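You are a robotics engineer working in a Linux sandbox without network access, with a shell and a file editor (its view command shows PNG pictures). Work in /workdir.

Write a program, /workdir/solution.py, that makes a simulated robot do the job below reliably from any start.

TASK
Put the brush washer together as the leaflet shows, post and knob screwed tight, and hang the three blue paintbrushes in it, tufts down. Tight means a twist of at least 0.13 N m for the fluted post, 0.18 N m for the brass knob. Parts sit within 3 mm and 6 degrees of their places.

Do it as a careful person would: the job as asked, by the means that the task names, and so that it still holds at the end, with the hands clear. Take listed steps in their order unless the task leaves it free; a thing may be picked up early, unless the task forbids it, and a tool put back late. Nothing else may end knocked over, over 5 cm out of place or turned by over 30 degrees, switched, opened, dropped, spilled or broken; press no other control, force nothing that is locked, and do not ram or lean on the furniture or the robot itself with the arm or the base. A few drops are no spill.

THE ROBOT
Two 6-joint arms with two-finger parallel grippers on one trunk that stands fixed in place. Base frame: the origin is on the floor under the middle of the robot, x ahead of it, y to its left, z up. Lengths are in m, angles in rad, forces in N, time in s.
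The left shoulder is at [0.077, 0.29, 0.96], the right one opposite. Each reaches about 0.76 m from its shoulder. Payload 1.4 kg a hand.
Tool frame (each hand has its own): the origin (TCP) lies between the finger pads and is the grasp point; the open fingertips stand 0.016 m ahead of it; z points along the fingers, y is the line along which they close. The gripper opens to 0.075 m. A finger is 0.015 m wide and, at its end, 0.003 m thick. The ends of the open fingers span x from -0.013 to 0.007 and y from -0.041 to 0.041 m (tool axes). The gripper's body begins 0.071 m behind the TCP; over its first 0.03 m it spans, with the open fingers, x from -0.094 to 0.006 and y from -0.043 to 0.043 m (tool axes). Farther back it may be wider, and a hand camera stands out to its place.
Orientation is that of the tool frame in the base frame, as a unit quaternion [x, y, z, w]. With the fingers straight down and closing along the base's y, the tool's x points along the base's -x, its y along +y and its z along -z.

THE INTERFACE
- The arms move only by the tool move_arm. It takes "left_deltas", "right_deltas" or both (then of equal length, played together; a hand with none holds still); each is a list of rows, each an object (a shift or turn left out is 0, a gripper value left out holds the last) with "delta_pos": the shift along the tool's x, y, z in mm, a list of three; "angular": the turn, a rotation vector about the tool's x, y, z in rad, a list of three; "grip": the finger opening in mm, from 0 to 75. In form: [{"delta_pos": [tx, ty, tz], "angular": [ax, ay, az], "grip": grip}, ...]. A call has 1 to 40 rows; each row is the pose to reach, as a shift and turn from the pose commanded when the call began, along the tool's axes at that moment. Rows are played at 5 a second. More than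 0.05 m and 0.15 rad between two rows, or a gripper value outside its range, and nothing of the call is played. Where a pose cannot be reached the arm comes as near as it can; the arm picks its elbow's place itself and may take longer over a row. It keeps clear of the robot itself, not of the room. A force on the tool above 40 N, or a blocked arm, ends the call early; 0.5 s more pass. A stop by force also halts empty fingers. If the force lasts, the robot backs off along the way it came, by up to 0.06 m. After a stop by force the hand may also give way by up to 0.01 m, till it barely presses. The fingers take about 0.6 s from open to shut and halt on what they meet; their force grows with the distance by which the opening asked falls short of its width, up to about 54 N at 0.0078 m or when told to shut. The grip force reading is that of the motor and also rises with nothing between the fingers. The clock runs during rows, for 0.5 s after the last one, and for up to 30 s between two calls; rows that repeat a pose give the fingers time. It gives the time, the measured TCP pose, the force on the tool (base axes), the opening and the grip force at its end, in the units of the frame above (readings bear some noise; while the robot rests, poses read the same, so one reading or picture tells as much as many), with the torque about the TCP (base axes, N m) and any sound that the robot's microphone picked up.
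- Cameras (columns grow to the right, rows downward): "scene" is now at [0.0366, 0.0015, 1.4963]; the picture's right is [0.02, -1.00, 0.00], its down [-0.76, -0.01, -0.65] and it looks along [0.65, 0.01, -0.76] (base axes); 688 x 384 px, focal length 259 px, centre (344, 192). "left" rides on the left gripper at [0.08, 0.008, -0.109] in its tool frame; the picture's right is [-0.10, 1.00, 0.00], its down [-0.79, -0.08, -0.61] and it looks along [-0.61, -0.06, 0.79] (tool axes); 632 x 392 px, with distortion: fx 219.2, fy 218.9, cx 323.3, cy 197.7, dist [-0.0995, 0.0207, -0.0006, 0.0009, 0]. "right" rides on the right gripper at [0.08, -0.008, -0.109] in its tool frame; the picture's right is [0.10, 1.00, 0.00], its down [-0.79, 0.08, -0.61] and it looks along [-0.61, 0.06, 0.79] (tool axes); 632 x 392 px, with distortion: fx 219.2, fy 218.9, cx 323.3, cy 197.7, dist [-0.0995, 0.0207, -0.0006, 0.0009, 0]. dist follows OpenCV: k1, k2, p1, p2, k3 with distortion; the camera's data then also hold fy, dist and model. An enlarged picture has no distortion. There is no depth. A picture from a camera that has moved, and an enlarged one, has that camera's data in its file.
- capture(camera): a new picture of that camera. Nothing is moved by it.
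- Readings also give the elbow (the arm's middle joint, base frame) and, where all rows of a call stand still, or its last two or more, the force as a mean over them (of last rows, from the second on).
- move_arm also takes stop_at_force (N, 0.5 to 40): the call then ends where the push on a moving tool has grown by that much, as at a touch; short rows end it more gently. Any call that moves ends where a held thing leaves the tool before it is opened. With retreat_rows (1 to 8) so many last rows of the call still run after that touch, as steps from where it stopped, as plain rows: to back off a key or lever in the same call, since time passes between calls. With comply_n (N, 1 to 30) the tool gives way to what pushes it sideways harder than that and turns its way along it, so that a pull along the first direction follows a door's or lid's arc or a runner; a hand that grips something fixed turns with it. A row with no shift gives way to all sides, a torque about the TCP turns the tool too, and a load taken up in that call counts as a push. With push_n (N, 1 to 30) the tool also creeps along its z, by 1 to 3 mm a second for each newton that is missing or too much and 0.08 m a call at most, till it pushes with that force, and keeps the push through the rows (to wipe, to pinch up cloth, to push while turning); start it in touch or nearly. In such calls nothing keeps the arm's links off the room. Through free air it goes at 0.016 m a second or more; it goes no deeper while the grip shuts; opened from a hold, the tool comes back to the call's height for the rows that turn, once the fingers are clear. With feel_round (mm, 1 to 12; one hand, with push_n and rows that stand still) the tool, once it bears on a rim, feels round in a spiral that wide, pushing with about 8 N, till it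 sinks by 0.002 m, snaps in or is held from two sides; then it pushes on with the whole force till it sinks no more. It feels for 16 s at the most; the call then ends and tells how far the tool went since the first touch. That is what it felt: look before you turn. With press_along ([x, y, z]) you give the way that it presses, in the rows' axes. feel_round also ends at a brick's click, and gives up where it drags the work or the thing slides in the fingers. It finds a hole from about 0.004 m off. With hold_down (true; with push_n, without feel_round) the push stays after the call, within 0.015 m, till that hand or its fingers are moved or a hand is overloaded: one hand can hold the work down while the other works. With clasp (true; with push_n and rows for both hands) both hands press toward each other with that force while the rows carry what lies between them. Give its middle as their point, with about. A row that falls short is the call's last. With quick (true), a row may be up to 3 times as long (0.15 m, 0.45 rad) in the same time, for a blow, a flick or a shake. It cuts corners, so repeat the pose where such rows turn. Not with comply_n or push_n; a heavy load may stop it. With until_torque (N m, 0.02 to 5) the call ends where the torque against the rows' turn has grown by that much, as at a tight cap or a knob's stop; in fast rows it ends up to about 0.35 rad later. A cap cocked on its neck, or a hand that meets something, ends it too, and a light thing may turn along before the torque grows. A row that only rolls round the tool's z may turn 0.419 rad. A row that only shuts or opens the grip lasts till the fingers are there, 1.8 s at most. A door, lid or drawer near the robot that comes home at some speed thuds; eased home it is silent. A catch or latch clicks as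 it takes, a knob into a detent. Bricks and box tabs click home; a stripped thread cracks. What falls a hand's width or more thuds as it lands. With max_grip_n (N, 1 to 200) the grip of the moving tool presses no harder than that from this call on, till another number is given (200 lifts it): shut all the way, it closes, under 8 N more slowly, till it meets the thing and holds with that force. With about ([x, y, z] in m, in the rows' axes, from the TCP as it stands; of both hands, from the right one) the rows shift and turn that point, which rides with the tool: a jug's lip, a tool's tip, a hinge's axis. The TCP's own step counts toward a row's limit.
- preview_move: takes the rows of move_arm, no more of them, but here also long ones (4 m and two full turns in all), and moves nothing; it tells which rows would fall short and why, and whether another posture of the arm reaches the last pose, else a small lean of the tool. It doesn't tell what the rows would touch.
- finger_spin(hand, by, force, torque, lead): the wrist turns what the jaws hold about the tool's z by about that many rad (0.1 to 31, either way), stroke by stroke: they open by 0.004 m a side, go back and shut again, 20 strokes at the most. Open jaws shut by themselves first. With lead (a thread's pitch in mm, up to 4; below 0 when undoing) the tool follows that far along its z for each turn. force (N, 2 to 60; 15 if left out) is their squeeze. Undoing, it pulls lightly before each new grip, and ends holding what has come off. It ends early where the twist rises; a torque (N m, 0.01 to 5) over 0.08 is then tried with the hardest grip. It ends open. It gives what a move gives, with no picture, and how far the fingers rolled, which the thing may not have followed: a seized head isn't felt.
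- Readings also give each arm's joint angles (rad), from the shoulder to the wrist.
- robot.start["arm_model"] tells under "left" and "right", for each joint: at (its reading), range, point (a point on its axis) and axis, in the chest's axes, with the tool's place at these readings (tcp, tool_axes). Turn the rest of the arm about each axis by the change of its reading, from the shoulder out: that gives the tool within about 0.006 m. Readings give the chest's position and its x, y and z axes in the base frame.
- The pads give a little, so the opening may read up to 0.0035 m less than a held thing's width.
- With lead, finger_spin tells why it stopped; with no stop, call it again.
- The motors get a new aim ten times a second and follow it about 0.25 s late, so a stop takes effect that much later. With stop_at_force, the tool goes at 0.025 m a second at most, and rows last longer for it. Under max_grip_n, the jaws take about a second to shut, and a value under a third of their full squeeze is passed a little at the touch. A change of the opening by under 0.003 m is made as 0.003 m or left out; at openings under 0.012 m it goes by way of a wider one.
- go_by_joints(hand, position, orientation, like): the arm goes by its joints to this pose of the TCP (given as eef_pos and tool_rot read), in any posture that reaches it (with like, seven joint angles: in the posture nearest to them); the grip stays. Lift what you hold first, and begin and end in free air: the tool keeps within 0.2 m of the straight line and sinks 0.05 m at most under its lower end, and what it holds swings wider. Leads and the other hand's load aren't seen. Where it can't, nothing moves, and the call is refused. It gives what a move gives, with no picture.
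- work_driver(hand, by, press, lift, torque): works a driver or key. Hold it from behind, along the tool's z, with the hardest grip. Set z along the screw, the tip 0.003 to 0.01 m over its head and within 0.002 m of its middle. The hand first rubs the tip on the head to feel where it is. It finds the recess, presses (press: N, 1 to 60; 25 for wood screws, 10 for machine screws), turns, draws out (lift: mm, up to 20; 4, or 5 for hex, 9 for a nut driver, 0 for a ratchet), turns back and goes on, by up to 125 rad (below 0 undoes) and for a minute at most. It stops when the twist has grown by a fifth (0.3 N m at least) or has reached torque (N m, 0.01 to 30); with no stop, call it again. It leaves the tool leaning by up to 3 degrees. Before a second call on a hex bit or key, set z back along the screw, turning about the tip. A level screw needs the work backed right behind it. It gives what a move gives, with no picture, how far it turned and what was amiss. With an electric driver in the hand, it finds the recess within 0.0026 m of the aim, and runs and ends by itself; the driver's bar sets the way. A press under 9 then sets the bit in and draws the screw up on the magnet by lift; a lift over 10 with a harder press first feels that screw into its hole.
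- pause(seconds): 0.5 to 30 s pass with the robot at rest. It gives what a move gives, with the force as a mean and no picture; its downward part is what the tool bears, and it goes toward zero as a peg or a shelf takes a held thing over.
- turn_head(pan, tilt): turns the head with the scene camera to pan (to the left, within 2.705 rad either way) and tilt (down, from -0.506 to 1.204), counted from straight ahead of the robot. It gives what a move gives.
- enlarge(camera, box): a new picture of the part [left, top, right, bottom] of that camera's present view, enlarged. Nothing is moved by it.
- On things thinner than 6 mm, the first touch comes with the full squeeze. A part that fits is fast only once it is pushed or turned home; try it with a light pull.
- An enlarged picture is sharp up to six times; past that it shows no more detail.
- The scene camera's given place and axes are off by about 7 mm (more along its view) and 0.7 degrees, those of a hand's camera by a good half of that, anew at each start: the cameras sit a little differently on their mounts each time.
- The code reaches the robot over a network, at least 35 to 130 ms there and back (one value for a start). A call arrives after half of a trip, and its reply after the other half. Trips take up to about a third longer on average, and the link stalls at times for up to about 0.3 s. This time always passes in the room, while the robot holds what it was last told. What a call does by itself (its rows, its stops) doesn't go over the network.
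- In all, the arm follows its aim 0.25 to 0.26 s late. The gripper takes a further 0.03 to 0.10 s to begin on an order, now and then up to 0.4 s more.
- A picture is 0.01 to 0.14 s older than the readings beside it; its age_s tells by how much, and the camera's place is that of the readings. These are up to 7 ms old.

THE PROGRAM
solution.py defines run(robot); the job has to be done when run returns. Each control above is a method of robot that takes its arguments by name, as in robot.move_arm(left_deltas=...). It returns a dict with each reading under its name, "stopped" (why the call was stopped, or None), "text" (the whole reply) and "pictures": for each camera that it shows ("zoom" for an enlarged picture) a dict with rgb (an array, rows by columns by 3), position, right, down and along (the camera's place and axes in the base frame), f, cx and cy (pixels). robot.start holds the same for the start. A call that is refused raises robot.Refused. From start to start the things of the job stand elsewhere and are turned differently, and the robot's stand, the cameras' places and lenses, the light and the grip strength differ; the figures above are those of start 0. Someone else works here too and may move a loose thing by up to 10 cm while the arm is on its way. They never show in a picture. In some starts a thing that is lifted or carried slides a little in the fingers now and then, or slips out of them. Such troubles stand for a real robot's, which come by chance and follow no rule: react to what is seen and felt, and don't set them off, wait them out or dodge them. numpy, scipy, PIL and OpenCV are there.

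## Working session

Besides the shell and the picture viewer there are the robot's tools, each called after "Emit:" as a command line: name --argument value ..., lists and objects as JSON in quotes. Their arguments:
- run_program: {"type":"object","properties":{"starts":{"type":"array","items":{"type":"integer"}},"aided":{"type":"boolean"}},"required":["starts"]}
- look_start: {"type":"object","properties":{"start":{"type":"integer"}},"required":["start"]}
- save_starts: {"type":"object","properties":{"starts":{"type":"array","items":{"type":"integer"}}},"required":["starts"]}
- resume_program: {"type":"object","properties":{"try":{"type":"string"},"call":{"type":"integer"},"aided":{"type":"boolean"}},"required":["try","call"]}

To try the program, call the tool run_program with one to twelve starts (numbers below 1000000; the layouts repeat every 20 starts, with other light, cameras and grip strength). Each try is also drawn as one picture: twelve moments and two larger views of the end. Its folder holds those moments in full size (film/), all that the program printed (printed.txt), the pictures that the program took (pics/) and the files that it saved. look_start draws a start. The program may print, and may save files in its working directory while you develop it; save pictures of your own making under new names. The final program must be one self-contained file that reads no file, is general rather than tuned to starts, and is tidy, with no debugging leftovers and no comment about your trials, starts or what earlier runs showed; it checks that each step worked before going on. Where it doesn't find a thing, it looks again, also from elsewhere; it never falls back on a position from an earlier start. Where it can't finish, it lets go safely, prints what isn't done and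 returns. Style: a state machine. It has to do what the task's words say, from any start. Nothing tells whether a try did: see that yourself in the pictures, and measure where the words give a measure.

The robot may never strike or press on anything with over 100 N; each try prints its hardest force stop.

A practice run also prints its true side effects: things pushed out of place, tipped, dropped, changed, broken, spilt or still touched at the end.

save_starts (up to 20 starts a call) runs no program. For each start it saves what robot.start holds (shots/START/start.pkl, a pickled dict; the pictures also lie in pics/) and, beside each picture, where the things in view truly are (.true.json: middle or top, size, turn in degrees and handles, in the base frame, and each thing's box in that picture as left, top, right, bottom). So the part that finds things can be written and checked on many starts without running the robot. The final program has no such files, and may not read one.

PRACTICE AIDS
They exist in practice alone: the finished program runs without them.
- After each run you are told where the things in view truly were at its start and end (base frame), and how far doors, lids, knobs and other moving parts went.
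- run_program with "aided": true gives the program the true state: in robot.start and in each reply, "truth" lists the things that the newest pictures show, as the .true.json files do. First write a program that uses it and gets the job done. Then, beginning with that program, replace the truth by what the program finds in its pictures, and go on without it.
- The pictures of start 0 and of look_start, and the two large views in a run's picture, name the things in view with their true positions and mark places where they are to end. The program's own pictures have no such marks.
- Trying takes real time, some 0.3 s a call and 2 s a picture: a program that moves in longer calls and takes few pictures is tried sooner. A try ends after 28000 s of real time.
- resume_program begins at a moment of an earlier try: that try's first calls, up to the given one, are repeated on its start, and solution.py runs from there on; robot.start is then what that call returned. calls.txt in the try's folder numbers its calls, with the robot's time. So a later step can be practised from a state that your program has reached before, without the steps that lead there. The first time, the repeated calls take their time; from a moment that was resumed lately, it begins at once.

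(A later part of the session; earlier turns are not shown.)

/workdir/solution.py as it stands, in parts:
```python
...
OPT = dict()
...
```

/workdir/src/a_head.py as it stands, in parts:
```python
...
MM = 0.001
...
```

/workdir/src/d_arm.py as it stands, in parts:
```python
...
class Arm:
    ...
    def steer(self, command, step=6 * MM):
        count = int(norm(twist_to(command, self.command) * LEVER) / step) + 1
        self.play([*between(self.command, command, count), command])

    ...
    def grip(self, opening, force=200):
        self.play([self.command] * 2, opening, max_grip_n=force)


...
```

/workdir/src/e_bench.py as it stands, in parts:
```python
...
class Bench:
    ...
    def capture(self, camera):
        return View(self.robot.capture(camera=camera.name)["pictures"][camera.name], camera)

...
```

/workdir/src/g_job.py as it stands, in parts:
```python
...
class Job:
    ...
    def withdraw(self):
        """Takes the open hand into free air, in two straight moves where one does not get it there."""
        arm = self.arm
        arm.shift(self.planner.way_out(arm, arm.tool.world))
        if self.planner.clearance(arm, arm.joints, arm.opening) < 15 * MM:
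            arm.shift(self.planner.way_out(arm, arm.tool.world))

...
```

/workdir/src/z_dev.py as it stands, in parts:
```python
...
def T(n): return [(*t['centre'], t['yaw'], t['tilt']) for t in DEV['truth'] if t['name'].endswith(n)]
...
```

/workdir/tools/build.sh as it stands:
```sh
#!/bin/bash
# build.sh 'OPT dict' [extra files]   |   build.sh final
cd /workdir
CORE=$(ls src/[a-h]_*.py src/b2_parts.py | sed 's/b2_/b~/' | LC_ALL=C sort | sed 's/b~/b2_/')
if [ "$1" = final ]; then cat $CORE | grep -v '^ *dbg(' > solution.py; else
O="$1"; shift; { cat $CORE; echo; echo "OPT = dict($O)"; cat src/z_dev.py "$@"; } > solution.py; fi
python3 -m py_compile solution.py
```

View /workdir/v/a.png

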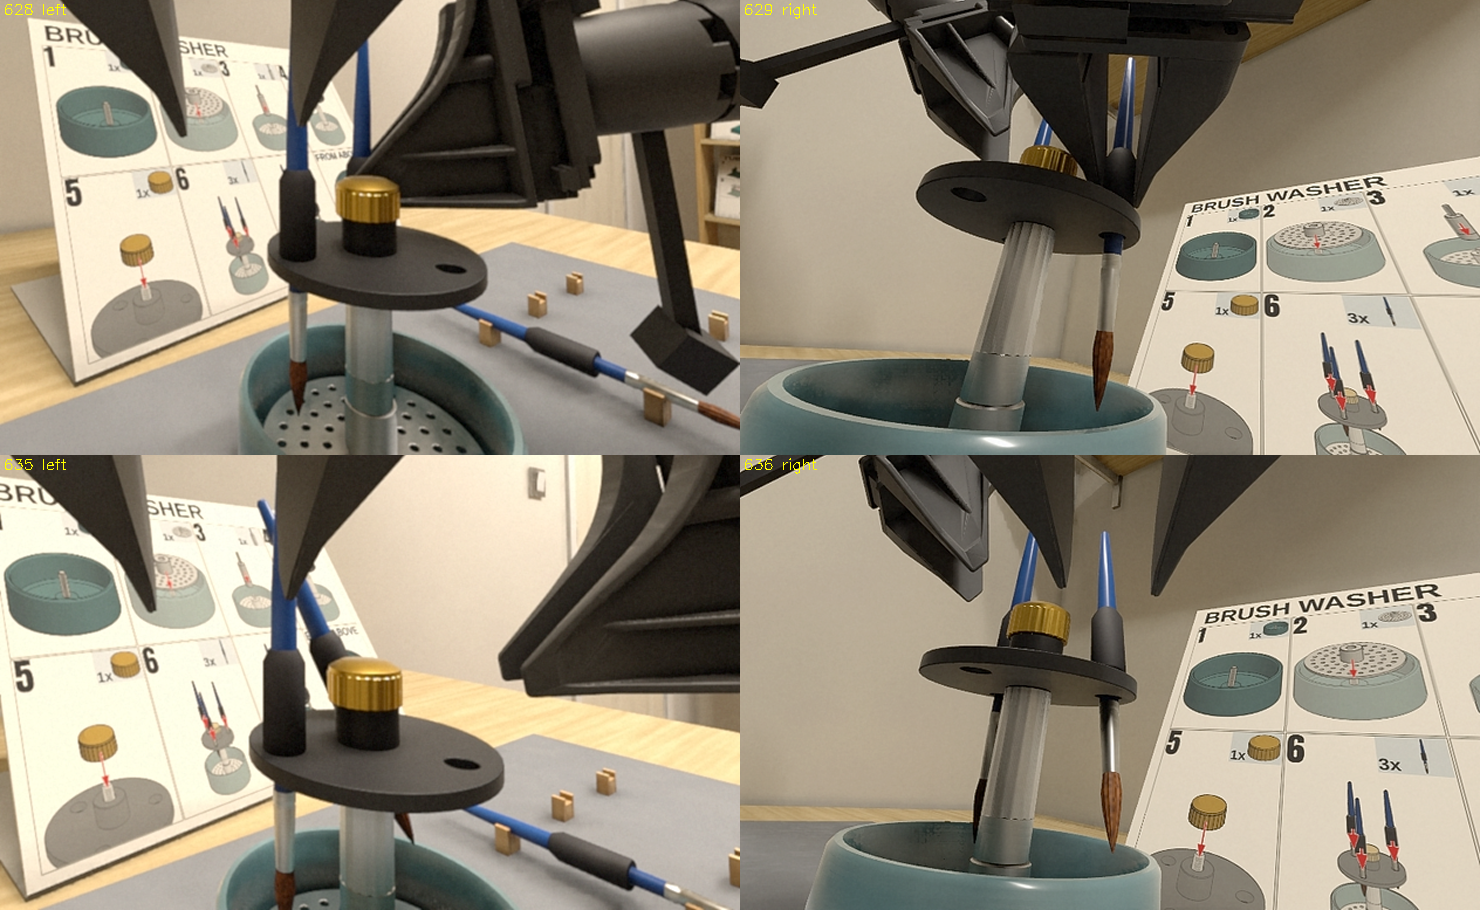

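```bash
cd /workdir && cat src/x6.py | head -20; cat > src/x7.py <<'EOF'
def script(job):
    r = job.bench.robot; arm = job.arm
    def see(t):
        r.capture(camera='left'); print(t, [x for x in T('paintbrush') if x[2] > .8], arm.opening)
    see('start'); arm.steer(arm.reading); see('eased'); arm.grip(28 * MM); see('open'); job.withdraw(); see('out')
OPT['script'] = script
EOF
tools/build.sh "resume='/workdir/runs/026_start310/st/0629_release.pkl'" src/x7.py
```

```text
# dev only: tighten again after a wait, logging the true angles
def _probe(job, wait, limit, press=25, sense=1, steps=30):
    arm, part = job.arm, job.part
    job.let_go()
    for _ in range(wait // 30): job.bench.robot.pause(seconds=30)
    poses = job.wind_back(); start = poses[0]
    if sense < 0: start = poses[4]; arm.glide(start); arm.settle(start)
    job.grip_part(200); M = [0, 0]; out = []; r0 = arm.reading
    for angle in np.arange(steps) * 1.5 * DEG:
        turned = swung(start, part.position, -sense * angle * Z); arm.glide(turned, 3 * MM, press=press); M.append(sense * arm.moment[2])
        y = {n: int(T(n)[0][3]) if T(n) else '' for n in ('pot', 'post', 'knob')}
        out.append(f"z{twist_to(arm.reading, r0)[2] / MM:.0f}:{M[-1]:.2f}/{y['pot']}/{y['post']}" + (f"/{y['knob']}" if part.name == 'knob' else ''))
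        if np.mean(M[-3:]) > limit: break
    arm.glide(turned, 3 * MM); dbg('PROBE', part.name, wait, limit, press, sense, ' '.join(out))
def _script(job):
    _probe(job, 300, 0.26, press=21); _probe(job, 0, 0.6, press=21, sense=-1, steps=24)
OPT['script'] = _script
```

Emit:
resume_program --try "026_start310" --call 629 --aided true

```text
start 310: the program ran to its end; ended at 1249 s after 7 calls; force stops 0; side effects: none; picture: runs/027_start310/film.png
truly, at the start (base frame, m): washer sieve middle [0.355, 0.168, 0.753], turned -79.0 degrees; brush holder disc middle [0.52, 0.121, 0.752], turned 165.0 degrees; blue paintbrush middle [0.46, -0.215, 0.758], turned -90.0 degrees; blue paintbrush middle [0.46, -0.29, 0.758], turned -90.0 degrees; blue paintbrush middle [0.46, -0.365, 0.758], turned -90.0 degrees; fluted post middle [0.39, 0.265, 0.787], turned -90.0 degrees; brass knob middle [0.463, 0.341, 0.75], turned -121.0 degrees; washer pot middle [0.47, -0.045, 0.767], turned -90.0 degrees; brush washer board middle [0.44, -0.045, 0.744], turned -90.0 degrees
truly, at the end (base frame, m): washer sieve middle [0.469, -0.046, 0.771], turned -95.0 degrees; brush holder disc middle [0.468, -0.046, 0.853], turned 166.0 degrees; blue paintbrush middle [0.459, -0.214, 0.758], turned -90.0 degrees; blue paintbrush middle [0.477, -0.013, 0.868], turned -85.0 degrees; blue paintbrush middle [0.493, -0.069, 0.868], turned -19.0 degrees; fluted post middle [0.469, -0.046, 0.828], turned -121.0 degrees; brass knob middle [0.469, -0.046, 0.872], turned -165.0 degrees; washer pot middle [0.469, -0.046, 0.767], turned -93.0 degrees; brush washer board middle [0.44, -0.045, 0.744], turned -90.0 degrees; brush washer leaflet middle [0.749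, -0.154, 0.863], turned -83.0 degrees
start [(0.478, -0.013, 0.868, -123.0, 0), (0.493, -0.07, 0.869, -63.0, 1)] 0.0148
eased [(0.478, -0.013, 0.868, -123.0, 0), (0.493, -0.07, 0.869, -63.0, 1)] 0.0148
open [(0.476, -0.012, 0.869, -85.0, 2), (0.493, -0.069, 0.869, -19.0, 2)] 0.0277
out [(0.477, -0.013, 0.868, -85.0, 0), (0.493, -0.069, 0.868, -19.0, 0)] 0.0277
```

```bash
cd /workdir; wc -l src/*.py; cat tools/build.sh; cat src/g_job.py
```

```text
   123 src/a_head.py
    83 src/b2_parts.py
   115 src/b_shapes.py
   271 src/c_vision.py
   220 src/d_arm.py
    37 src/e1.py
    45 src/e2.py
    43 src/e3.py
   271 src/e_bench.py
    65 src/explib.py
   201 src/f_plan.py
   428 src/g_job.py
    26 src/x1.py
    20 src/x2.py
    18 src/x3.py
     5 src/x4.py
    13 src/x5.py
    17 src/x6.py
     6 src/x7.py
    21 src/y_stub.py
    81 src/z_dev.py
  2109 total
#!/bin/bash
# build.sh 'OPT dict' [extra files]   |   build.sh final
cd /workdir
CORE=$(ls src/[a-h]_*.py src/b2_parts.py | sed 's/b2_/b~/' | LC_ALL=C sort | sed 's/b~/b2_/')
if [ "$1" = final ]; then cat $CORE | grep -v '^ *dbg(' > solution.py; else
O="$1"; shift; { cat $CORE; echo; echo "OPT = dict($O)"; cat src/z_dev.py "$@"; } > solution.py; fi
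python3 -m py_compile solution.py
# ---------------------------------------------------------------------------------------------
# The job, as a state machine: each state does one step, checks it and names the next state
# ---------------------------------------------------------------------------------------------

IN_HAND = spread((1, 0.7, 1), (0.7, 1.5, 0.7))
PECKS = MM * np.vstack([np.zeros((2, 2)), around(1.3, 5), around(2.4, 7)])
HEAD_TURNS = list(itertools.product((0, 0.3, -0.3), (1.1, 0.9)))
LOOK_SPOTS = [(90, 60, 50), (90, -60, 50), (0, 220, 70), (0, -220, 70)]
FIRM_TORQUE = 0.33
TORQUE_MARGIN = 0.1
MOST_SETBACKS = 14
MOST_STROKES = 40


class Job:
    def __init__(self, robot):
        self.bench = Bench(robot)
        self.planner = Planner(self.bench)
        self.mishaps = Trouble, robot.Refused, ValueError
        self.part, self.arm, self.surveyed = None, self.bench.arms[0], False
        self.hold = self.goal = self.sweep = None
        self.setbacks = self.fumbles = self.pecks = self.strokes = 0

    def run(self, state):
        while state:
            try:
                state = state()
            except self.mishaps as mishap:
                print(f"Setback: {mishap}")
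                self.setbacks += 1
                state = self.recover if self.setbacks < MOST_SETBACKS else self.give_up

    # Steps that several states share

    @property
    def helper(self):
        return self.bench.other(self.arm)

    @property
    def height(self):
        return self.part.position[2] - self.bench.pot.position[2]

    def travel(self, arm, joints):
        if norm(joints - arm.joints) > 0.03:
            route = arm.chain.room(joints) > -0.03 and self.planner.route(arm, joints)
            if not route:
                raise Trouble(f"the {arm.side} arm has no clear way")
            arm.follow(route)

    def park(self):
        """Takes both arms out of the way, the helper first unless it would need a detour."""
        helper_first = self.planner.route(self.helper, self.helper.parked, detours=0)
        for arm in (self.helper, self.arm) if helper_first else (self.arm, self.helper):
            self.travel(arm, arm.parked)

    def look_at(self, spot, rival=None):
        """Brings the nearest free hand to where it looks at a spot across another camera's line of sight."""
        bench = self.bench
        arm = min((arm for arm in bench.arms if not bench.load(arm)), key=lambda arm: norm(arm.shoulder - spot))
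        self.travel(bench.other(arm), bench.other(arm).parked)
        self.travel(arm, self.planner.lookout(arm, spot, (rival or bench.head).position))
        return arm

    def locate(self, part, view):
        """Searches a view for a part and makes sure of it from another side; tells if it was found."""
        if not self.bench.find(part, view):
            return False
        dbg('FOUND', part.name, carry(part.world, part.shape.height / 2 * Z) / MM, part.world[:3, 2], T(part.name))
        view.camera = Body(view.camera.world)
        if part is self.bench.pot:
            return True
        return self.bench.pin_down(part, view, self.look_at(part.skin.mean(0) + 50 * MM * Z, view.camera))

    def tool_for(self, height, aside=(0, 0)):
        """The tool's pose that has the held part upright over its seat, with its foot at a height."""
        seat = self.bench.seat_near(self.part, self.goal[:3, 3])
        return pose(seat + [*aside, height - self.part.kind.seat], self.goal[:3, :3]) @ inverse(self.part.local)

    def check_hold(self, arms):
        """Measures how the part lies in the fingers, and where its seat is; tells if it has kept still."""
        bench, arm, part = self.bench, self.arm, self.part
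        if arm.opening < 2 * MM:
            raise Trouble(f"the {part.name} is not in the hand")
        before = part.local
        views = bench.views(arms, np.vstack([part.skin, part.position - 30 * MM * Z]))
        pads, axes = carry(arm.tool.world, PAD), arm.tool.world[:3, :3]
        pivots = hinge(axes[:, 1], np.arange(-60, 61, 3) * DEG, pads) @ part.world
        search = Search(views[arms.index(arm)], [body for body in bench.blockers if body is not part])
        slid = search.best(part.shape, pose(-pads) @ pivots, pads + lattice((-30, 30), [0], (-30, 30), 1.5) @ axes.T, 5)
        bench.choose_pose(views, part, [before, *(inverse(arm.tool.world) @ frame for frame in slid)], 4 * IN_HAND)
        fit = bench.fit(views, {part: IN_HAND, bench.pot: ON_BOARD})
        dbg('held', arm.opening, tw(twist_to(part.local, inverse(self.hold))), fit.support[part])
        if fit.support[part] < 0.45:
            raise Trouble(f"the {part.name} cannot be made out in the hand")
        bench.expect(fit, bench.pot)
        return norm(twist_to(part.local, before) * LEVER) < 6 * MM

    def raise_part(self):
        """Lifts the held part clear of the board, or of the stack."""
        part, pot = self.part, self.bench.pot
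        over_pot = norm((part.position - pot.position)[:2]) < POT.radius
        rise = pot.position[2] + over_pot * part.kind.entry + HOVER - part.skin[:, 2].min()
        if rise > 2 * MM:
            self.arm.shift(max(rise, 0 if over_pot else HOVER) * Z)

    def grip_part(self, force):
        self.arm.grip(0, force)
        dbg('gripped', self.arm.opening, self.arm.force)
        if abs(self.arm.opening + MM - self.part.kind.width) > 4 * MM:
            raise Trouble(f"the fingers have missed the {self.part.name}")

    def let_go(self):
        self.arm.steer(self.arm.reading)
        self.arm.grip(self.part.kind.width + 12 * MM)

    def withdraw(self):
        """Takes the open hand into free air, in two straight moves where one does not get it there."""
        arm = self.arm
        arm.shift(self.planner.way_out(arm, arm.tool.world))
        if self.planner.clearance(arm, arm.joints, arm.opening) < 15 * MM:
            arm.shift(self.planner.way_out(arm, arm.tool.world))

    def wind_back(self):
        """Turns the open hand back round the mounted part; returns the poses of the next stroke."""
        bench, arm, part = self.bench, self.arm, self.part
        postures = arm.joints_for(pose(part.position) @ self.sweep)
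        arm.follow(postures[norm(postures - arm.joints).argmin()::-1])
        bench.expect(bench.fit([bench.glance(arm)], {part: ON_THREAD, bench.pot: ON_BOARD}), bench.pot)
        bench.mount(part)
        arm.settle(pose(part.position) @ self.sweep[0])
        return pose(part.position) @ self.sweep

    # States: finding things

    def survey(self):
        """Finds the board and the things on it, and lets each hand learn where it truly is."""
        bench = self.bench
        self.park()
        overview = next(filter(None, itertools.starmap(bench.find_board, HEAD_TURNS)), None)
        if overview is None:
            raise Trouble("the board is nowhere to be seen")
        for part in sorted(bench.missing, key=lambda part: part.shape is POST):
            bench.find(part, overview)
        bench.note_rests()
        for arm in bench.arms:
            for number, (y, yaw, lean) in enumerate(((0.3, -40, 15), (0.2, -90, 25), (0.15, 10, 5))):
                frame = pose([0.35, y * arm.outward, 0.95]) @ hinge(Z, yaw * DEG * arm.outward) @ hinge(Y, -lean * DEG)
                self.travel(arm, arm.joints_for(frame @ DOWN))
                if number == 0:
                    bench.calibrate_camera(arm)
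                bench.glance(arm)
            self.travel(arm, arm.parked)
        self.surveyed = True
        return self.choose

    def search(self):
        """Finds what has been lost or moved: from the head, else from the hands, all along the board."""
        bench = self.bench
        self.park()
        overview = bench.overview()
        bench.check_places(overview)
        while bench.missing:
            part = bench.missing[0]
            spots = carry(bench.board.world, np.array(LOOK_SPOTS) * MM)
            views = itertools.chain([overview], (bench.glance(self.look_at(spot)) for spot in spots))
            if not any(self.locate(part, view) for view in views):
                raise Trouble(f"the {part.name} is nowhere to be seen")
        return self.choose

    def choose(self):
        """Picks the next part in the leaflet's order, and goes on from where that part is."""
        bench = self.bench
        if bench.missing:
            return self.search
        if bench.load(self.arm):
            return self.lift if self.fumbles < 2 else self.put_down
        if all(part.done for part in bench.parts):
            return self.inspect
        self.part = next(part for part in bench.parts if not part.done)
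        return self.take_over if self.part.parent is bench.pot else self.plan

    # States: taking a part

    def plan(self):
        self.park()
        grasp = self.planner.grasp(self.part)
        dbg('plan', self.part.name, grasp.arm.side, grasp.ease, 'lean', np.arctan2(-grasp.hold[2, 0], -grasp.hold[2, 2]) / DEG)
        if grasp.ease <= 0:
            raise Trouble(f"the {self.part.name} cannot be taken as it lies")
        self.arm, self.hold = grasp.arm, grasp.hold
        self.arm.grip(grasp.opening)
        return self.approach

    def approach(self):
        bench, arm, part = self.bench, self.arm, self.part
        self.travel(arm, arm.joints_for(above(part, part.world @ self.hold)))
        bench.measure(bench.views([arm], part.skin), {part: AT_REST})
        return self.grasp

    def grasp(self):
        bench, arm, part = self.bench, self.arm, self.part
        arm.glide(shifted(part.world @ self.hold, 6 * MM * Z))
        bench.measure([bench.glance(arm)], {part: AT_REST})
        arm.glide(part.world @ self.hold, step=2 * MM)
        arm.settle(part.world @ self.hold)
        self.grip_part(30)
        part.put(arm.tool.world @ inverse(self.hold), arm.tool)
        self.fumbles = 0
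        return self.lift

    def lift(self):
        self.pecks = 0
        self.raise_part()
        self.check_hold([self.arm])
        return self.bring

    # States: putting it on the stack

    def bring(self):
        bench, arm, part = self.bench, self.arm, self.part
        self.travel(self.helper, self.helper.parked)
        ease, self.goal = self.planner.goal(arm, part, bench.seats(part)[0])
        dbg('goal', ease)
        if ease <= 0 or self.fumbles > 4:
            return self.put_down
        self.travel(arm, arm.joints_for(self.tool_for(part.kind.entry + HOVER)))
        spot, descent = part.position - 10 * MM * Z, self.height - part.kind.seat
        self.travel(self.helper, self.planner.lookout(self.helper, spot, arm.camera.position, descent))
        return self.align if self.check_hold(bench.arms) else self.slid()

    def slid(self):
        self.fumbles += 1
        self.raise_part()
        return self.bring

    def align(self):
        height = min(self.height + 6 * MM, self.part.kind.entry + 5 * MM)
        self.arm.glide(self.tool_for(max(self.height, height + 4 * MM)), step=3 * MM)
        self.arm.glide(self.tool_for(height), step=2 * MM)
        return self.lower if self.check_hold(self.bench.arms) else self.slid()

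    def lower(self):
        """Lowers the part in small steps, keeping it over its seat, until something bears it."""
        arm, part, kind = self.arm, self.part, self.part.kind
        unhindered = arm.lag[2]
        for _ in range(70):
            before = self.height
            miss = twist_to(self.tool_for(before, PECKS[self.pecks]) @ part.local, part.world)
            centred = norm(miss[:2]) < 0.7 * MM
            if before > kind.entry - 2 * MM:
                gain, drop = 0.7, 1.5 * MM if centred else 0.3 * MM
            else:
                gain, drop = 0 if centred else 0.4, 4 * MM
            arm.nudge(gain * miss - drop * np.r_[Z, 0, 0, 0], part.local[:3, 3])
            dbg('down', self.bench.off_seat(part) / MM, slant(part.world) / DEG, arm.force, tw(arm.lag))
            if self.height > kind.entry + 3 * MM:
                unhindered = arm.lag[2]
            borne = unhindered - arm.lag[2] > (5 if before - self.height < drop / 3 else 10) * MM
            if borne or self.height < kind.seat - 2 * MM or norm(arm.lag[:3]) > 18 * MM:
                break
        steady = self.check_hold(self.bench.arms)
        off = self.bench.off_seat(part)
        dbg('lowered', off / MM, slant(part.world) / DEG)
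        if norm(off[:2]) < 4 * MM and self.height < (kind.entry - 2 * MM if kind.torque else kind.seat + 3 * MM):
            return self.engage if kind.torque else self.release
        return self.retry if steady else self.slid()

    def retry(self):
        """Sets out to try a little aside; a part is drawn clear before it goes any farther sideways."""
        bench, part = self.bench, self.part
        self.pecks += 1
        if self.pecks == len(PECKS):
            raise Trouble(f"the {part.name} does not go in")
        if self.pecks == 1 and part in bench.brushes:
            bench.find_holes(bench.views(bench.arms, bench.disc.skin))
        return self.align if norm(bench.off_seat(part)[:2]) < 6 * MM else self.slid()

    def engage(self):
        """Gives the thread its first turn before the fingers let go."""
        arm, part = self.arm, self.part
        self.bench.mount(part)
        self.travel(self.helper, self.helper.parked)
        self.turn(self.planner.stroke(arm, part, [inverse(part.world) @ arm.tool.world], 1), press=3)
        self.withdraw()
        return self.take_over

    def turn(self, poses, press):
        """Turns the gripped part through some poses and lets go; tells if it ran freely."""
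        arm, free = self.arm, True
        if len(poses):
            arm.glide(poses[0], press=press)
            commands = [arm.aim(frame, press) for frame in poses]
            steps = [step for ends in zip(commands, commands[1:]) for step in between(*ends, 2)]
            free = arm.play(steps, until_torque=0.1)
        dbg('stroke', self.strokes, len(poses), self.height / MM, free, arm.moment, arm.force, T('pot'), T(self.part.name))
        self.let_go()
        return free

    def take_over(self):
        """Brings the arm that can make the longest strokes round the mounted part."""
        bench, planner, part = self.bench, self.planner, self.part
        self.park()
        holds = np.array([hold_pose(part.kind, lean * DEG) for lean in (0, 10, 20, 30)])
        sweeps = {arm: planner.stroke(arm, part, holds, 36)[1:-1] for arm in (self.arm, self.helper)}
        arm = self.arm = max(sweeps, key=lambda arm: min(len(sweeps[arm]), 16))
        if len(sweeps[arm]) < 3:
            raise Trouble(f"no hand can turn the {part.name}")
        self.sweep, self.strokes = pose(-part.position) @ sweeps[arm], 0
        dbg('sweep', arm.side, len(self.sweep), np.arccos(-0.9999 * self.sweep[0][2, 2]) / DEG)
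        middle = self.sweep[len(self.sweep) // 2]
        arm.grip(part.kind.width + 12 * MM)
        way = planner.way_out(arm, shifted(middle, part.position))
        self.travel(arm, arm.joints_for(shifted(middle, part.position + way)))
        bench.measure(bench.views([arm], part.skin), {part: ON_THREAD, bench.pot: ON_BOARD})
        bench.mount(part)
        arm.glide(shifted(middle, part.position + 2 * MM * Z))
        return self.screw

    def screw(self):
        self.strokes += 1
        if self.strokes > MOST_STROKES:
            raise Trouble(f"the {self.part.name} does not screw down")
        poses = self.wind_back()
        self.grip_part(35)
        free = self.turn(poses, press=6)
        return self.screw if free or self.height > self.part.kind.seat + 3 * MM else self.tighten

    def tighten(self):
        """Turns slowly, pressing the pot onto the board, until the twist is well over what is asked."""
        arm, part = self.arm, self.part
        start = self.wind_back()[0]
        self.grip_part(200)
        torques, peak = [0.0, 0.0], 0.0
        for angle in np.arange(0, min(60, 10 * len(self.sweep) - 10), 1.5) * DEG:
            turned = swung(start, part.position, -angle * Z)
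            arm.glide(turned, 3 * MM, press=20)
            torques.append(arm.moment[2])
            peak = max(peak, np.mean(torques[-3:]))
            if peak > FIRM_TORQUE:
                break
        dbg('tighten', self.height / MM, np.array(torques), arm.force, T('pot'), T(part.name))
        arm.glide(turned, 3 * MM)
        if peak > part.kind.torque + TORQUE_MARGIN:
            print(f"The {part.name} is tightened with {peak:.2f} N m.")
            return self.release
        self.let_go()
        return self.screw

    def release(self):
        self.bench.mount(self.part)
        self.let_go()
        self.withdraw()
        return self.verify

    def verify(self):
        bench, part = self.bench, self.part
        views = bench.views([self.arm] if part.kind.torque else bench.arms, part.skin)
        self.check_seats([part], views)
        if part not in bench.brushes:
            bench.mount(part)
        if part.shape is KNOB:
            bench.find_holes(views)
        return self.choose

    def check_seats(self, parts, views):
        bench = self.bench
        loose = {part: ON_THREAD if part.kind.torque else ON_SEAT for part in parts}
        bench.measure(views, {**loose, bench.pot: ON_BOARD})
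        for part in parts:
            dbg('seated', part.name, bench.off_seat(part) / MM, slant(part.world) / DEG, T('pot'), T(part.name))
            part.done = bench.seated(part)
            if not part.done:
                part.put(part.world, bench.pot if part.kind.torque else None)
                raise Trouble(f"the {part.name} does not sit right")

    def inspect(self):
        """Looks once more at the hung brushes, and takes the hands away."""
        bench = self.bench
        focus = np.vstack([part.skin for part in bench.stack])
        views = bench.views([self.look_at(bench.disc.position + 20 * MM * Z)], focus)
        self.check_seats(bench.brushes, views + [bench.enlarge(bench.capture(bench.head), focus)])
        self.park()
        print("The brush washer is put together and the brushes hang in it.")

    # States: when something has gone wrong

    def put_down(self):
        """Lays the held part on the board, so that it can be taken anew."""
        bench, arm, part = self.bench, self.arm, self.part
        self.setbacks += 1
        place = self.planner.resting_place(arm, part)
        self.travel(arm, arm.joints_for(shifted(place, HOVER * Z)))
        bench.glance(arm)
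        arm.glide(place, step=2 * MM)
        arm.settle(place)
        part.put(part.world)
        self.let_go()
        self.withdraw()
        return self.search if self.setbacks < MOST_SETBACKS else self.give_up

    def recover(self):
        """Eases the working arm and gets it clear; it keeps hold of what it still carries."""
        bench, arm = self.bench, self.arm
        arm.steer(arm.reading)
        if bench.load(arm) and arm.opening < 2 * MM:
            bench.forget(self.part)
        if bench.load(arm):
            self.fumbles += 1
            self.raise_part()
        elif self.part:
            arm.grip(self.part.kind.width + 12 * MM)
            self.withdraw()
        return self.search if self.surveyed else self.survey

    def give_up(self):
        with contextlib.suppress(*self.mishaps):
            self.recover()
        with contextlib.suppress(*self.mishaps):
            if self.bench.load(self.arm):
                self.put_down()
        with contextlib.suppress(*self.mishaps):
            self.park()
        print("Not done:", ", ".join(part.name for part in self.bench.parts if not part.done) or "the last check")


def run(robot):
    job = Job(robot)
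    job.run(job.survey)
```

```bash
cd /workdir; cat src/a_head.py src/b_shapes.py src/b2_parts.py
```

```text
"""Puts the brush washer together (pot, sieve, post, disc, knob) and hangs three brushes in it.

The things are found and measured by fitting their outlines to the edges in the pictures. The same
fits tell where the hands truly are, which the motors' readings give only roughly. The state machine
`Job` at the end of the file takes each part through these states:

    choose > plan > approach > grasp > lift > bring > align > lower > release > verify

The post and the knob go from lower to release by way of engage > take_over > screw > tighten.
A state that finds something amiss leads to recover and search, and at last to give_up.
"""

import collections
import contextlib
import itertools

import cv2
import numpy as np
from scipy.linalg import block_diag
from scipy.spatial import ConvexHull
from scipy.spatial.distance import cdist
from scipy.spatial.transform import Rotation

MM = 0.001
DEG = np.pi / 180
X, Y, Z = np.eye(3)


class Trouble(Exception):
    """A step has not gone as it should."""


# ---------------------------------------------------------------------------------------------
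# Poses (4 x 4 matrices) and twists (shift and rotation vector about a pose's own origin)
# ---------------------------------------------------------------------------------------------

def rot(vector):
    return cv2.Rodrigues(np.asarray(vector, float))[0]


def rotvec(matrix):
    return Rotation.from_matrix(matrix).as_rotvec()


def pose(position=(0, 0, 0), axes=np.eye(3)):
    """One pose, or one for each of many positions."""
    out = np.zeros((*np.shape(position)[:-1], 4, 4))
    out[..., :3, :3], out[..., :3, 3], out[..., 3, 3] = axes, position, 1
    return out


def inverse(frame):
    return pose(-frame[:3, :3].T @ frame[:3, 3], frame[:3, :3].T)


def carry(frame, points):
    return np.asarray(points, float) @ frame[:3, :3].T + frame[:3, 3]


def shifted(frame, shift):
    return pose(frame[:3, 3] + shift, frame[:3, :3])


def twisted(frame, twist):
    return pose(frame[:3, 3] + twist[:3], rot(twist[3:]) @ frame[:3, :3])


def twist_to(goal, frame):
    return np.r_[goal[:3, 3] - frame[:3, 3], rotvec(goal[:3, :3] @ frame[:3, :3].T)]


def swung(frame, point, vector):
    """The pose turned by a rotation vector about a point."""
    return pose(point, rot(vector)) @ shifted(frame, -np.asarray(point))


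def norm(vector):
    return np.linalg.norm(vector, axis=-1)


def unit(vector):
    return vector / (norm(vector)[..., None] + 1e-12)


def turn_between(start, end):
    """The shortest rotation vector that takes one direction to another."""
    return Rotation.align_vectors([end], [start])[0].as_rotvec()


def tipped(frame, position, axis):
    """The pose moved to a position, and turned by the least that has its z along an axis."""
    return pose(position, rot(turn_between(frame[:3, 2], axis)) @ frame[:3, :3])


def slant(frame):
    """The angle between a pose's z and the vertical."""
    return np.arccos(np.clip(frame[2, 2], -1, 1))


def spread(shift, turn):
    """A twist covariance from standard deviations in mm and degrees (one number or three each)."""
    return np.diag(np.r_[np.ones(3) * shift * MM, np.ones(3) * turn * DEG] ** 2 + 1e-12)


def hinge(axis, angles, point=np.zeros(3)):
    """Poses that turn space about a line, one for each angle."""
    cross = np.cross(np.eye(3), axis)
    angles = np.asarray(angles, float)[..., None, None]
    out = np.tile(np.eye(4), angles.shape)
    out[..., :3, :3] += np.sin(angles) * cross + (1 - np.cos(angles)) * (cross @ cross)
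    out[..., :3, 3] = point - out[..., :3, :3] @ point
    return out


def angle_about(axis, start, end):
    along = (start @ axis) * (end @ axis)
    return np.arctan2(np.cross(start, end) @ axis, (start * end).sum(-1) - along)


def carry_each(frames, points):
    return points @ np.swapaxes(frames[..., :3, :3], -1, -2) + frames[..., None, :3, 3]


# ---------------------------------------------------------------------------------------------
# Shapes (sizes in mm)
# ---------------------------------------------------------------------------------------------

class Lathed:
    """A shape that is round about its z.

    rings:  circular edges (z, radius) or (z, radius, x, y)
    walls:  cones (z0, radius0, z1, radius1) whose two side lines show
    solids: tubes (z0, z1, inner radius, outer radius) that hide what lies behind them
    """

    def __init__(self, rings, walls, solids, tolerance=0.15):
        self.walls, self.solids = np.array(walls) * MM, np.array(solids) * MM
        self.tolerance = tolerance * MM
        self.height, self.radius = self.solids[:, 1].max(), self.solids[:, 3].max()
        self.skin = np.array([(x, y, z) for z0, z1, _, outer in self.solids
                              for z in np.linspace(z0, z1, 2 + int((z1 - z0) / 0.015))
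                              for x, y in around(outer, 4 + int(outer / 0.003))])
        self.rings = []
        for z, radius, *middle in rings:
            angles = np.linspace(0, 2 * np.pi, int(12 + 4 * radius), endpoint=False)
            out = np.c_[np.cos(angles), np.sin(angles), 0 * angles]
            self.rings.append(((radius * out + [*(middle or (0, 0)), z]) * MM, np.cross(Z, out)))

    def edges(self, eye):
        """Points, tangents and edge numbers of the outline as seen from a point."""
        curves = list(self.rings)
        for (z0, r0, z1, r1), side in itertools.product(self.walls, (-1, 1)):
            cosine = (r0 + (r1 - r0) * (eye[2] - z0) / (z1 - z0)) / max(norm(eye[:2]), 1e-6)
            if abs(cosine) < 0.95:
                angle = np.arctan2(eye[1], eye[0]) + side * np.arccos(cosine)
                out = np.array([np.cos(angle), np.sin(angle), 0])
                curves.append(segment(r0 * out + z0 * Z, r1 * out + z1 * Z, MM))
        return joined(curves)

    def hides(self, points, eye, own):
        """Which points are hidden from the eye; the shape's own edges get the benefit of doubt."""
        margin = -0.3 * MM if own else 0.6 * MM
        rays = eye - points
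        rise = np.where(np.abs(rays[:, 2]) < 1e-9, 1e-9, rays[:, 2])
        closest = -(points[:, :2] * rays[:, :2]).sum(1) / (norm(rays[:, :2]) ** 2 + 1e-12)
        hidden = np.zeros(len(points), bool)
        for z0, z1, inner, outer in self.solids:
            ends = np.sort([(z0 - margin - points[:, 2]) / rise, (z1 + margin - points[:, 2]) / rise], 0)
            enter, leave = np.clip(ends, 0, 1)
            radii = norm(points[:, :2] + np.array([enter, leave, np.clip(closest, enter, leave)])[..., None]
                         * rays[:, :2])
            hidden |= (leave > enter) & (radii.min(0) < outer + margin) & (radii.max(0) > inner - margin)
        return hidden

    def distance(self, points):
        radius, z = norm(points[..., :2])[..., None], points[..., 2:]
        z0, z1, inner, outer = self.solids.T
        aside = np.maximum(radius - outer, np.where(inner > 0, inner - radius, -1))
        along = np.maximum(z0 - z, z - z1)
        return (np.hypot(aside.clip(0), along.clip(0)) + np.maximum(aside, along).clip(None, 0)).min(-1)


class Faceted:
    """A shape with straight edges (pairs of points) and convex blocks (lists of corners)."""

    def __init__(self, lines, blocks, step, tolerance=0.15, margin=1.0):
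        self.tolerance, self.margin = tolerance * MM, margin * MM
        self.lines = [segment(*np.array(line) * MM, step * MM) for line in lines]
        self.blocks = [np.unique(ConvexHull(np.array(block) * MM).equations.round(6), axis=0) for block in blocks]

    def edges(self, eye):
        return joined(self.lines)

    def hides(self, points, eye, own):
        hidden = np.zeros(len(points), bool)
        for planes in self.blocks:
            outside = points @ planes[:, :3].T + planes[:, 3] - (-0.3 * MM if own else self.margin)
            rate = (eye - points) @ planes[:, :3].T
            crossing = -outside / np.where(np.abs(rate) < 1e-12, 1e-12, rate)
            enter = np.where(rate < 0, crossing, 0).max(1).clip(0, None)
            hidden |= enter < np.where(rate >= 0, crossing, 1).min(1).clip(None, 1)
        return hidden

    def distance(self, points):
        return np.min([(points @ planes[:, :3].T + planes[:, 3]).max(-1) for planes in self.blocks], 0)


def segment(start, end, step):
    count = max(3, int(norm(end - start) / step))
    shares = (np.arange(count)[:, None] + 0.5) / count
    return start + shares * (end - start), np.tile(unit(end - start), (count, 1))


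def joined(curves):
    curves = [(np.zeros((0, 3)),) * 2, *curves]
    labels = [np.full(len(points), k) for k, (points, _) in enumerate(curves)]
    return (*map(np.vstack, zip(*curves)), np.concatenate(labels))


def around(radius, count, phase=0.0):
    angles = phase + 2 * np.pi * np.arange(count) / count
    return np.c_[radius * np.cos(angles), radius * np.sin(angles)]


def box(xs, ys, zs):
    return list(itertools.product(xs, ys, zs))


def lattice(xs, ys, zs, step):
    """Points (in m) that fill a box (in mm)."""
    ticks = [np.arange(min(span), max(span) + 0.01, step) for span in (xs, ys, zs)]
    return np.stack(np.meshgrid(*ticks), -1).reshape(-1, 3) * MM


def loop(corners):
    return list(zip(corners, corners[1:] + corners[:1]))


BOARD_TOP = 742
BOARD_CORNERS = [(165, 430), (165, -430), (-165, -430), (-165, 430)]
BOARD = Faceted(loop([(x, y, 0) for x, y in BOARD_CORNERS]) + loop([(x, y, -12) for x, y in BOARD_CORNERS]),
                [box((-165, 165), (-430, 430), (-12, 0))], step=2.5, tolerance=0.2, margin=-5)
POT = Lathed(rings=[(46.2, 53.9), (46.2, 56.55), (51.2, 3), (18.2, 12), (12.3, 52.5), (1.8, 57.6)],
             walls=[(2, 58.05, 43, 58.05), (19, 4, 49, 4)],
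             solids=[(0, 44, 54, 57.7), (44, 45.6, 54.2, 56.4), (0, 9, 0, 57), (0, 17.7, 0, 11.8), (0, 50, 0, 3.9)])
SIEVE = Lathed(rings=[(3.1, 47.8), (23, 10.3), (23, 4.35)], walls=[(4, 11, 21, 11)],
               solids=[(0.3, 2.8, 0, 47.7), (0, 22.6, 4.5, 10.8)])
POST = Lathed(rings=[(59.4, 9.65), (91.1, 2.9), (13.3, 10), (0.3, 9.8)],
              walls=[(1, 10, 12, 10), (14, 9.92, 59, 9.92), (62, 3.9, 89, 3.9)],
              solids=[(0, 59.5, 0, 9.6), (0, 90, 0, 3.8)])
HOLES = around(34.05, 3)
HOLE_RINGS = [(6.1, 5.63, x, y) for x, y in HOLES]
DISC_SOLIDS = [(0.3, 5.7, 0, 45.8), (0, 20.7, 4.6, 11.5)]
DISC = Lathed(rings=[(6, 46), (0.7, 46), (21.1, 11.45), (21, 4.4), *HOLE_RINGS], walls=[(7, 11.8, 20, 11.8)],
              solids=DISC_SOLIDS)
DISC_HOLES = Lathed(rings=HOLE_RINGS, walls=[], solids=DISC_SOLIDS)
KNOB = Lathed(rings=[(0.8, 13.65), (14, 13.5)], walls=[(1, 13.9, 12, 13.9)], solids=[(0, 13.8, 0, 13.4), (0, 16, 0, 8)])
BRUSH = Lathed(rings=[(23.9, 3.1), (52.2, 4), (66.1, 7.4), (103.1, 5.25)],
               walls=[(1, 0.8, 10, 2.9), (10, 2.9, 18, 3.95), (25, 2.95, 51, 4.05), (53, 4.1, 65, 4.3),
                      (67, 7.97, 98, 7.97), (99.5, 7.25, 103.5, 5.25), (105, 5.03, 169, 2.54)],
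               solids=[(0, 10, 0, 1), (10, 52, 0, 3), (52, 66, 0, 4.1), (66.3, 99, 0, 7.8), (99, 130, 0, 4),
                       (130, 171, 0, 2.4)])


def finger_shape(side):
    """One finger, about the middle of its pad, in tool axes."""
    lines = [((6.52, 21, -43.5), (6.97, 7.56, -13)), ((6.97, 7.56, -13), (7.35, 2.45, 13)),
             ((6.76, 2.4, 14), (6.76, 0.4, 14)), ((5.1, 0, 14.5), (-6.8, 0, 14.7)),
             ((-6.8, 0, 14.7), (-32.4, 0.7, -19))]
    waist = box((7, -28), (0, 7.6), [-13])
    blocks = [box((7.3, -6.8), (0, 2.4), [14.6]) + waist, waist + box((6.5, -62), (0, 25), [-50]),
              box((6.5, -94), (0, 27), (-45, -70))]
    return Faceted(np.array(lines) * [1, side, 1], np.array(blocks) * [1, side, 1], step=0.5, tolerance=0.1)


FINGERS = {side: finger_shape(side) for side in (-1, 1)}
PALM = Faceted([], [box((-94, 8), (-48, 48), (-59, -101)), box((-78, -12), (-33, 33), (-100, -280))], step=1)
FINGER_BALLS = MM * np.array([(x, thick / 2, z, max(thick / 2, 2.5))
                              for z, back, thick in ((13.3, -8, 3), (8, -13, 4), (2, -17, 5), (-5, -22, 6.5),
                                                     (-13, -28, 8), (-23, -37, 13), (-35, -49, 19), (-54, -94, 29))
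                              for x in np.linspace(back + thick / 2, 7 - thick / 2, 4 + int(z < 5))])
HAND_BALLS = MM * np.array([(x, y, -80, 27) for x in (-74, -43, -12) for y in (-26, 0, 26)]
                           + [(-45, 0, -125, 40), (-45, 0, -165, 44), (-82, 0, -108, 22)]
                           + [(10, 0, -130, 18), (35, 3, -132, 18), (60, 6, -130, 18), (86, 8, -117, 27)])
LIMB_RADIUS = 48 * MM
SHOULDER_RADIUS = 58 * MM
PAD = 8 * MM * Z
DOWN = pose(axes=np.diag([-1, 1, -1]))
MIDDLE = pose([0.4, 0, 0.8])
LEVER = np.array([1, 1, 1, 0.1, 0.1, 0.1])
LEAST_BEND = 0.2
LEAST_SHOULDER_PITCH = -0.9
LEAST_WRIST_REACH = 70 * MM
JOINT_STIFFNESS = np.array([80, 80, 80, 10, 10, 10])


TRUNK = Faceted(loop([(-40, 424.5, 870), (160, 424.5, 870), (160, -424.5, 870), (-40, -424.5, 870)])[:3],
                [box((-200, 160), (-424.5, 424.5), (770, 870)), box((-60, 40), (-60, 60), (870, 1250))],
                step=2.5, tolerance=0.4)
LEAFLET_ZONE = Faceted([], [box((178, 500), (-380, 380), [-12]) + box((355, 500), (-380, 380), [260])], step=1)
WALLS = Faceted([], [box((-900, 900), (660 * side, 900 * side), (-300, 900)) for side in (-1, 1)], step=1)
TABLE = Faceted([], [box((-900, 900), (-900, 900), (-300, -12))], step=1)
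REST = Lathed(rings=[], walls=[], solids=[(0, 15, 0, 8)])

# Colour tests: weights for the logarithm of a colour over the board's, and the sum that must be passed.
ANY, LIGHT, DARK = ((0, 0, 0), -1), ((1, 1, 1), -0.9), ((-1, -1, -1), 1.3)
GREY, BRASS, BLUE = ((-1, 0, 1), -0.3), ((1, 0, -1), 0.55), ((-1, 0, 1), 0.3)

# A kind of part rests with its axis at one of its `tilts`, and shows its `tint` within `spot` of the
# point `mark` on that axis. It is gripped above `waist`, where it has its `width`. Its foot meets the
# stack at the height `entry` and ends at the height `seat`.
Kind = collections.namedtuple("Kind", "name shape tilts tint torque mark spot waist width entry seat")
KINDS = [Kind(*traits, *np.multiply(sizes, MM)) for *traits, sizes in (
    ("pot", POT, [0], ANY, None, (25, 30, 0, 116, 0, 0)),
    ("sieve", SIEVE, [0], LIGHT, None, (3, 20, 3, 22, 51, 18)),
    ("post", POST, [0, 90], GREY, 0.13, (45, 4, 27, 20, 51, 41)),
    ("disc", DISC, [0], DARK, None, (6, 17, 6, 23.5, 132, 101)),
    ("knob", KNOB, [0, 90], BRASS, 0.18, (8, 7, 0.5, 28, 132, 122)),
    *[("brush", BRUSH, [90], BLUE, None, (115, 1.5, 73, 16, 107, 41))] * 3)]
```

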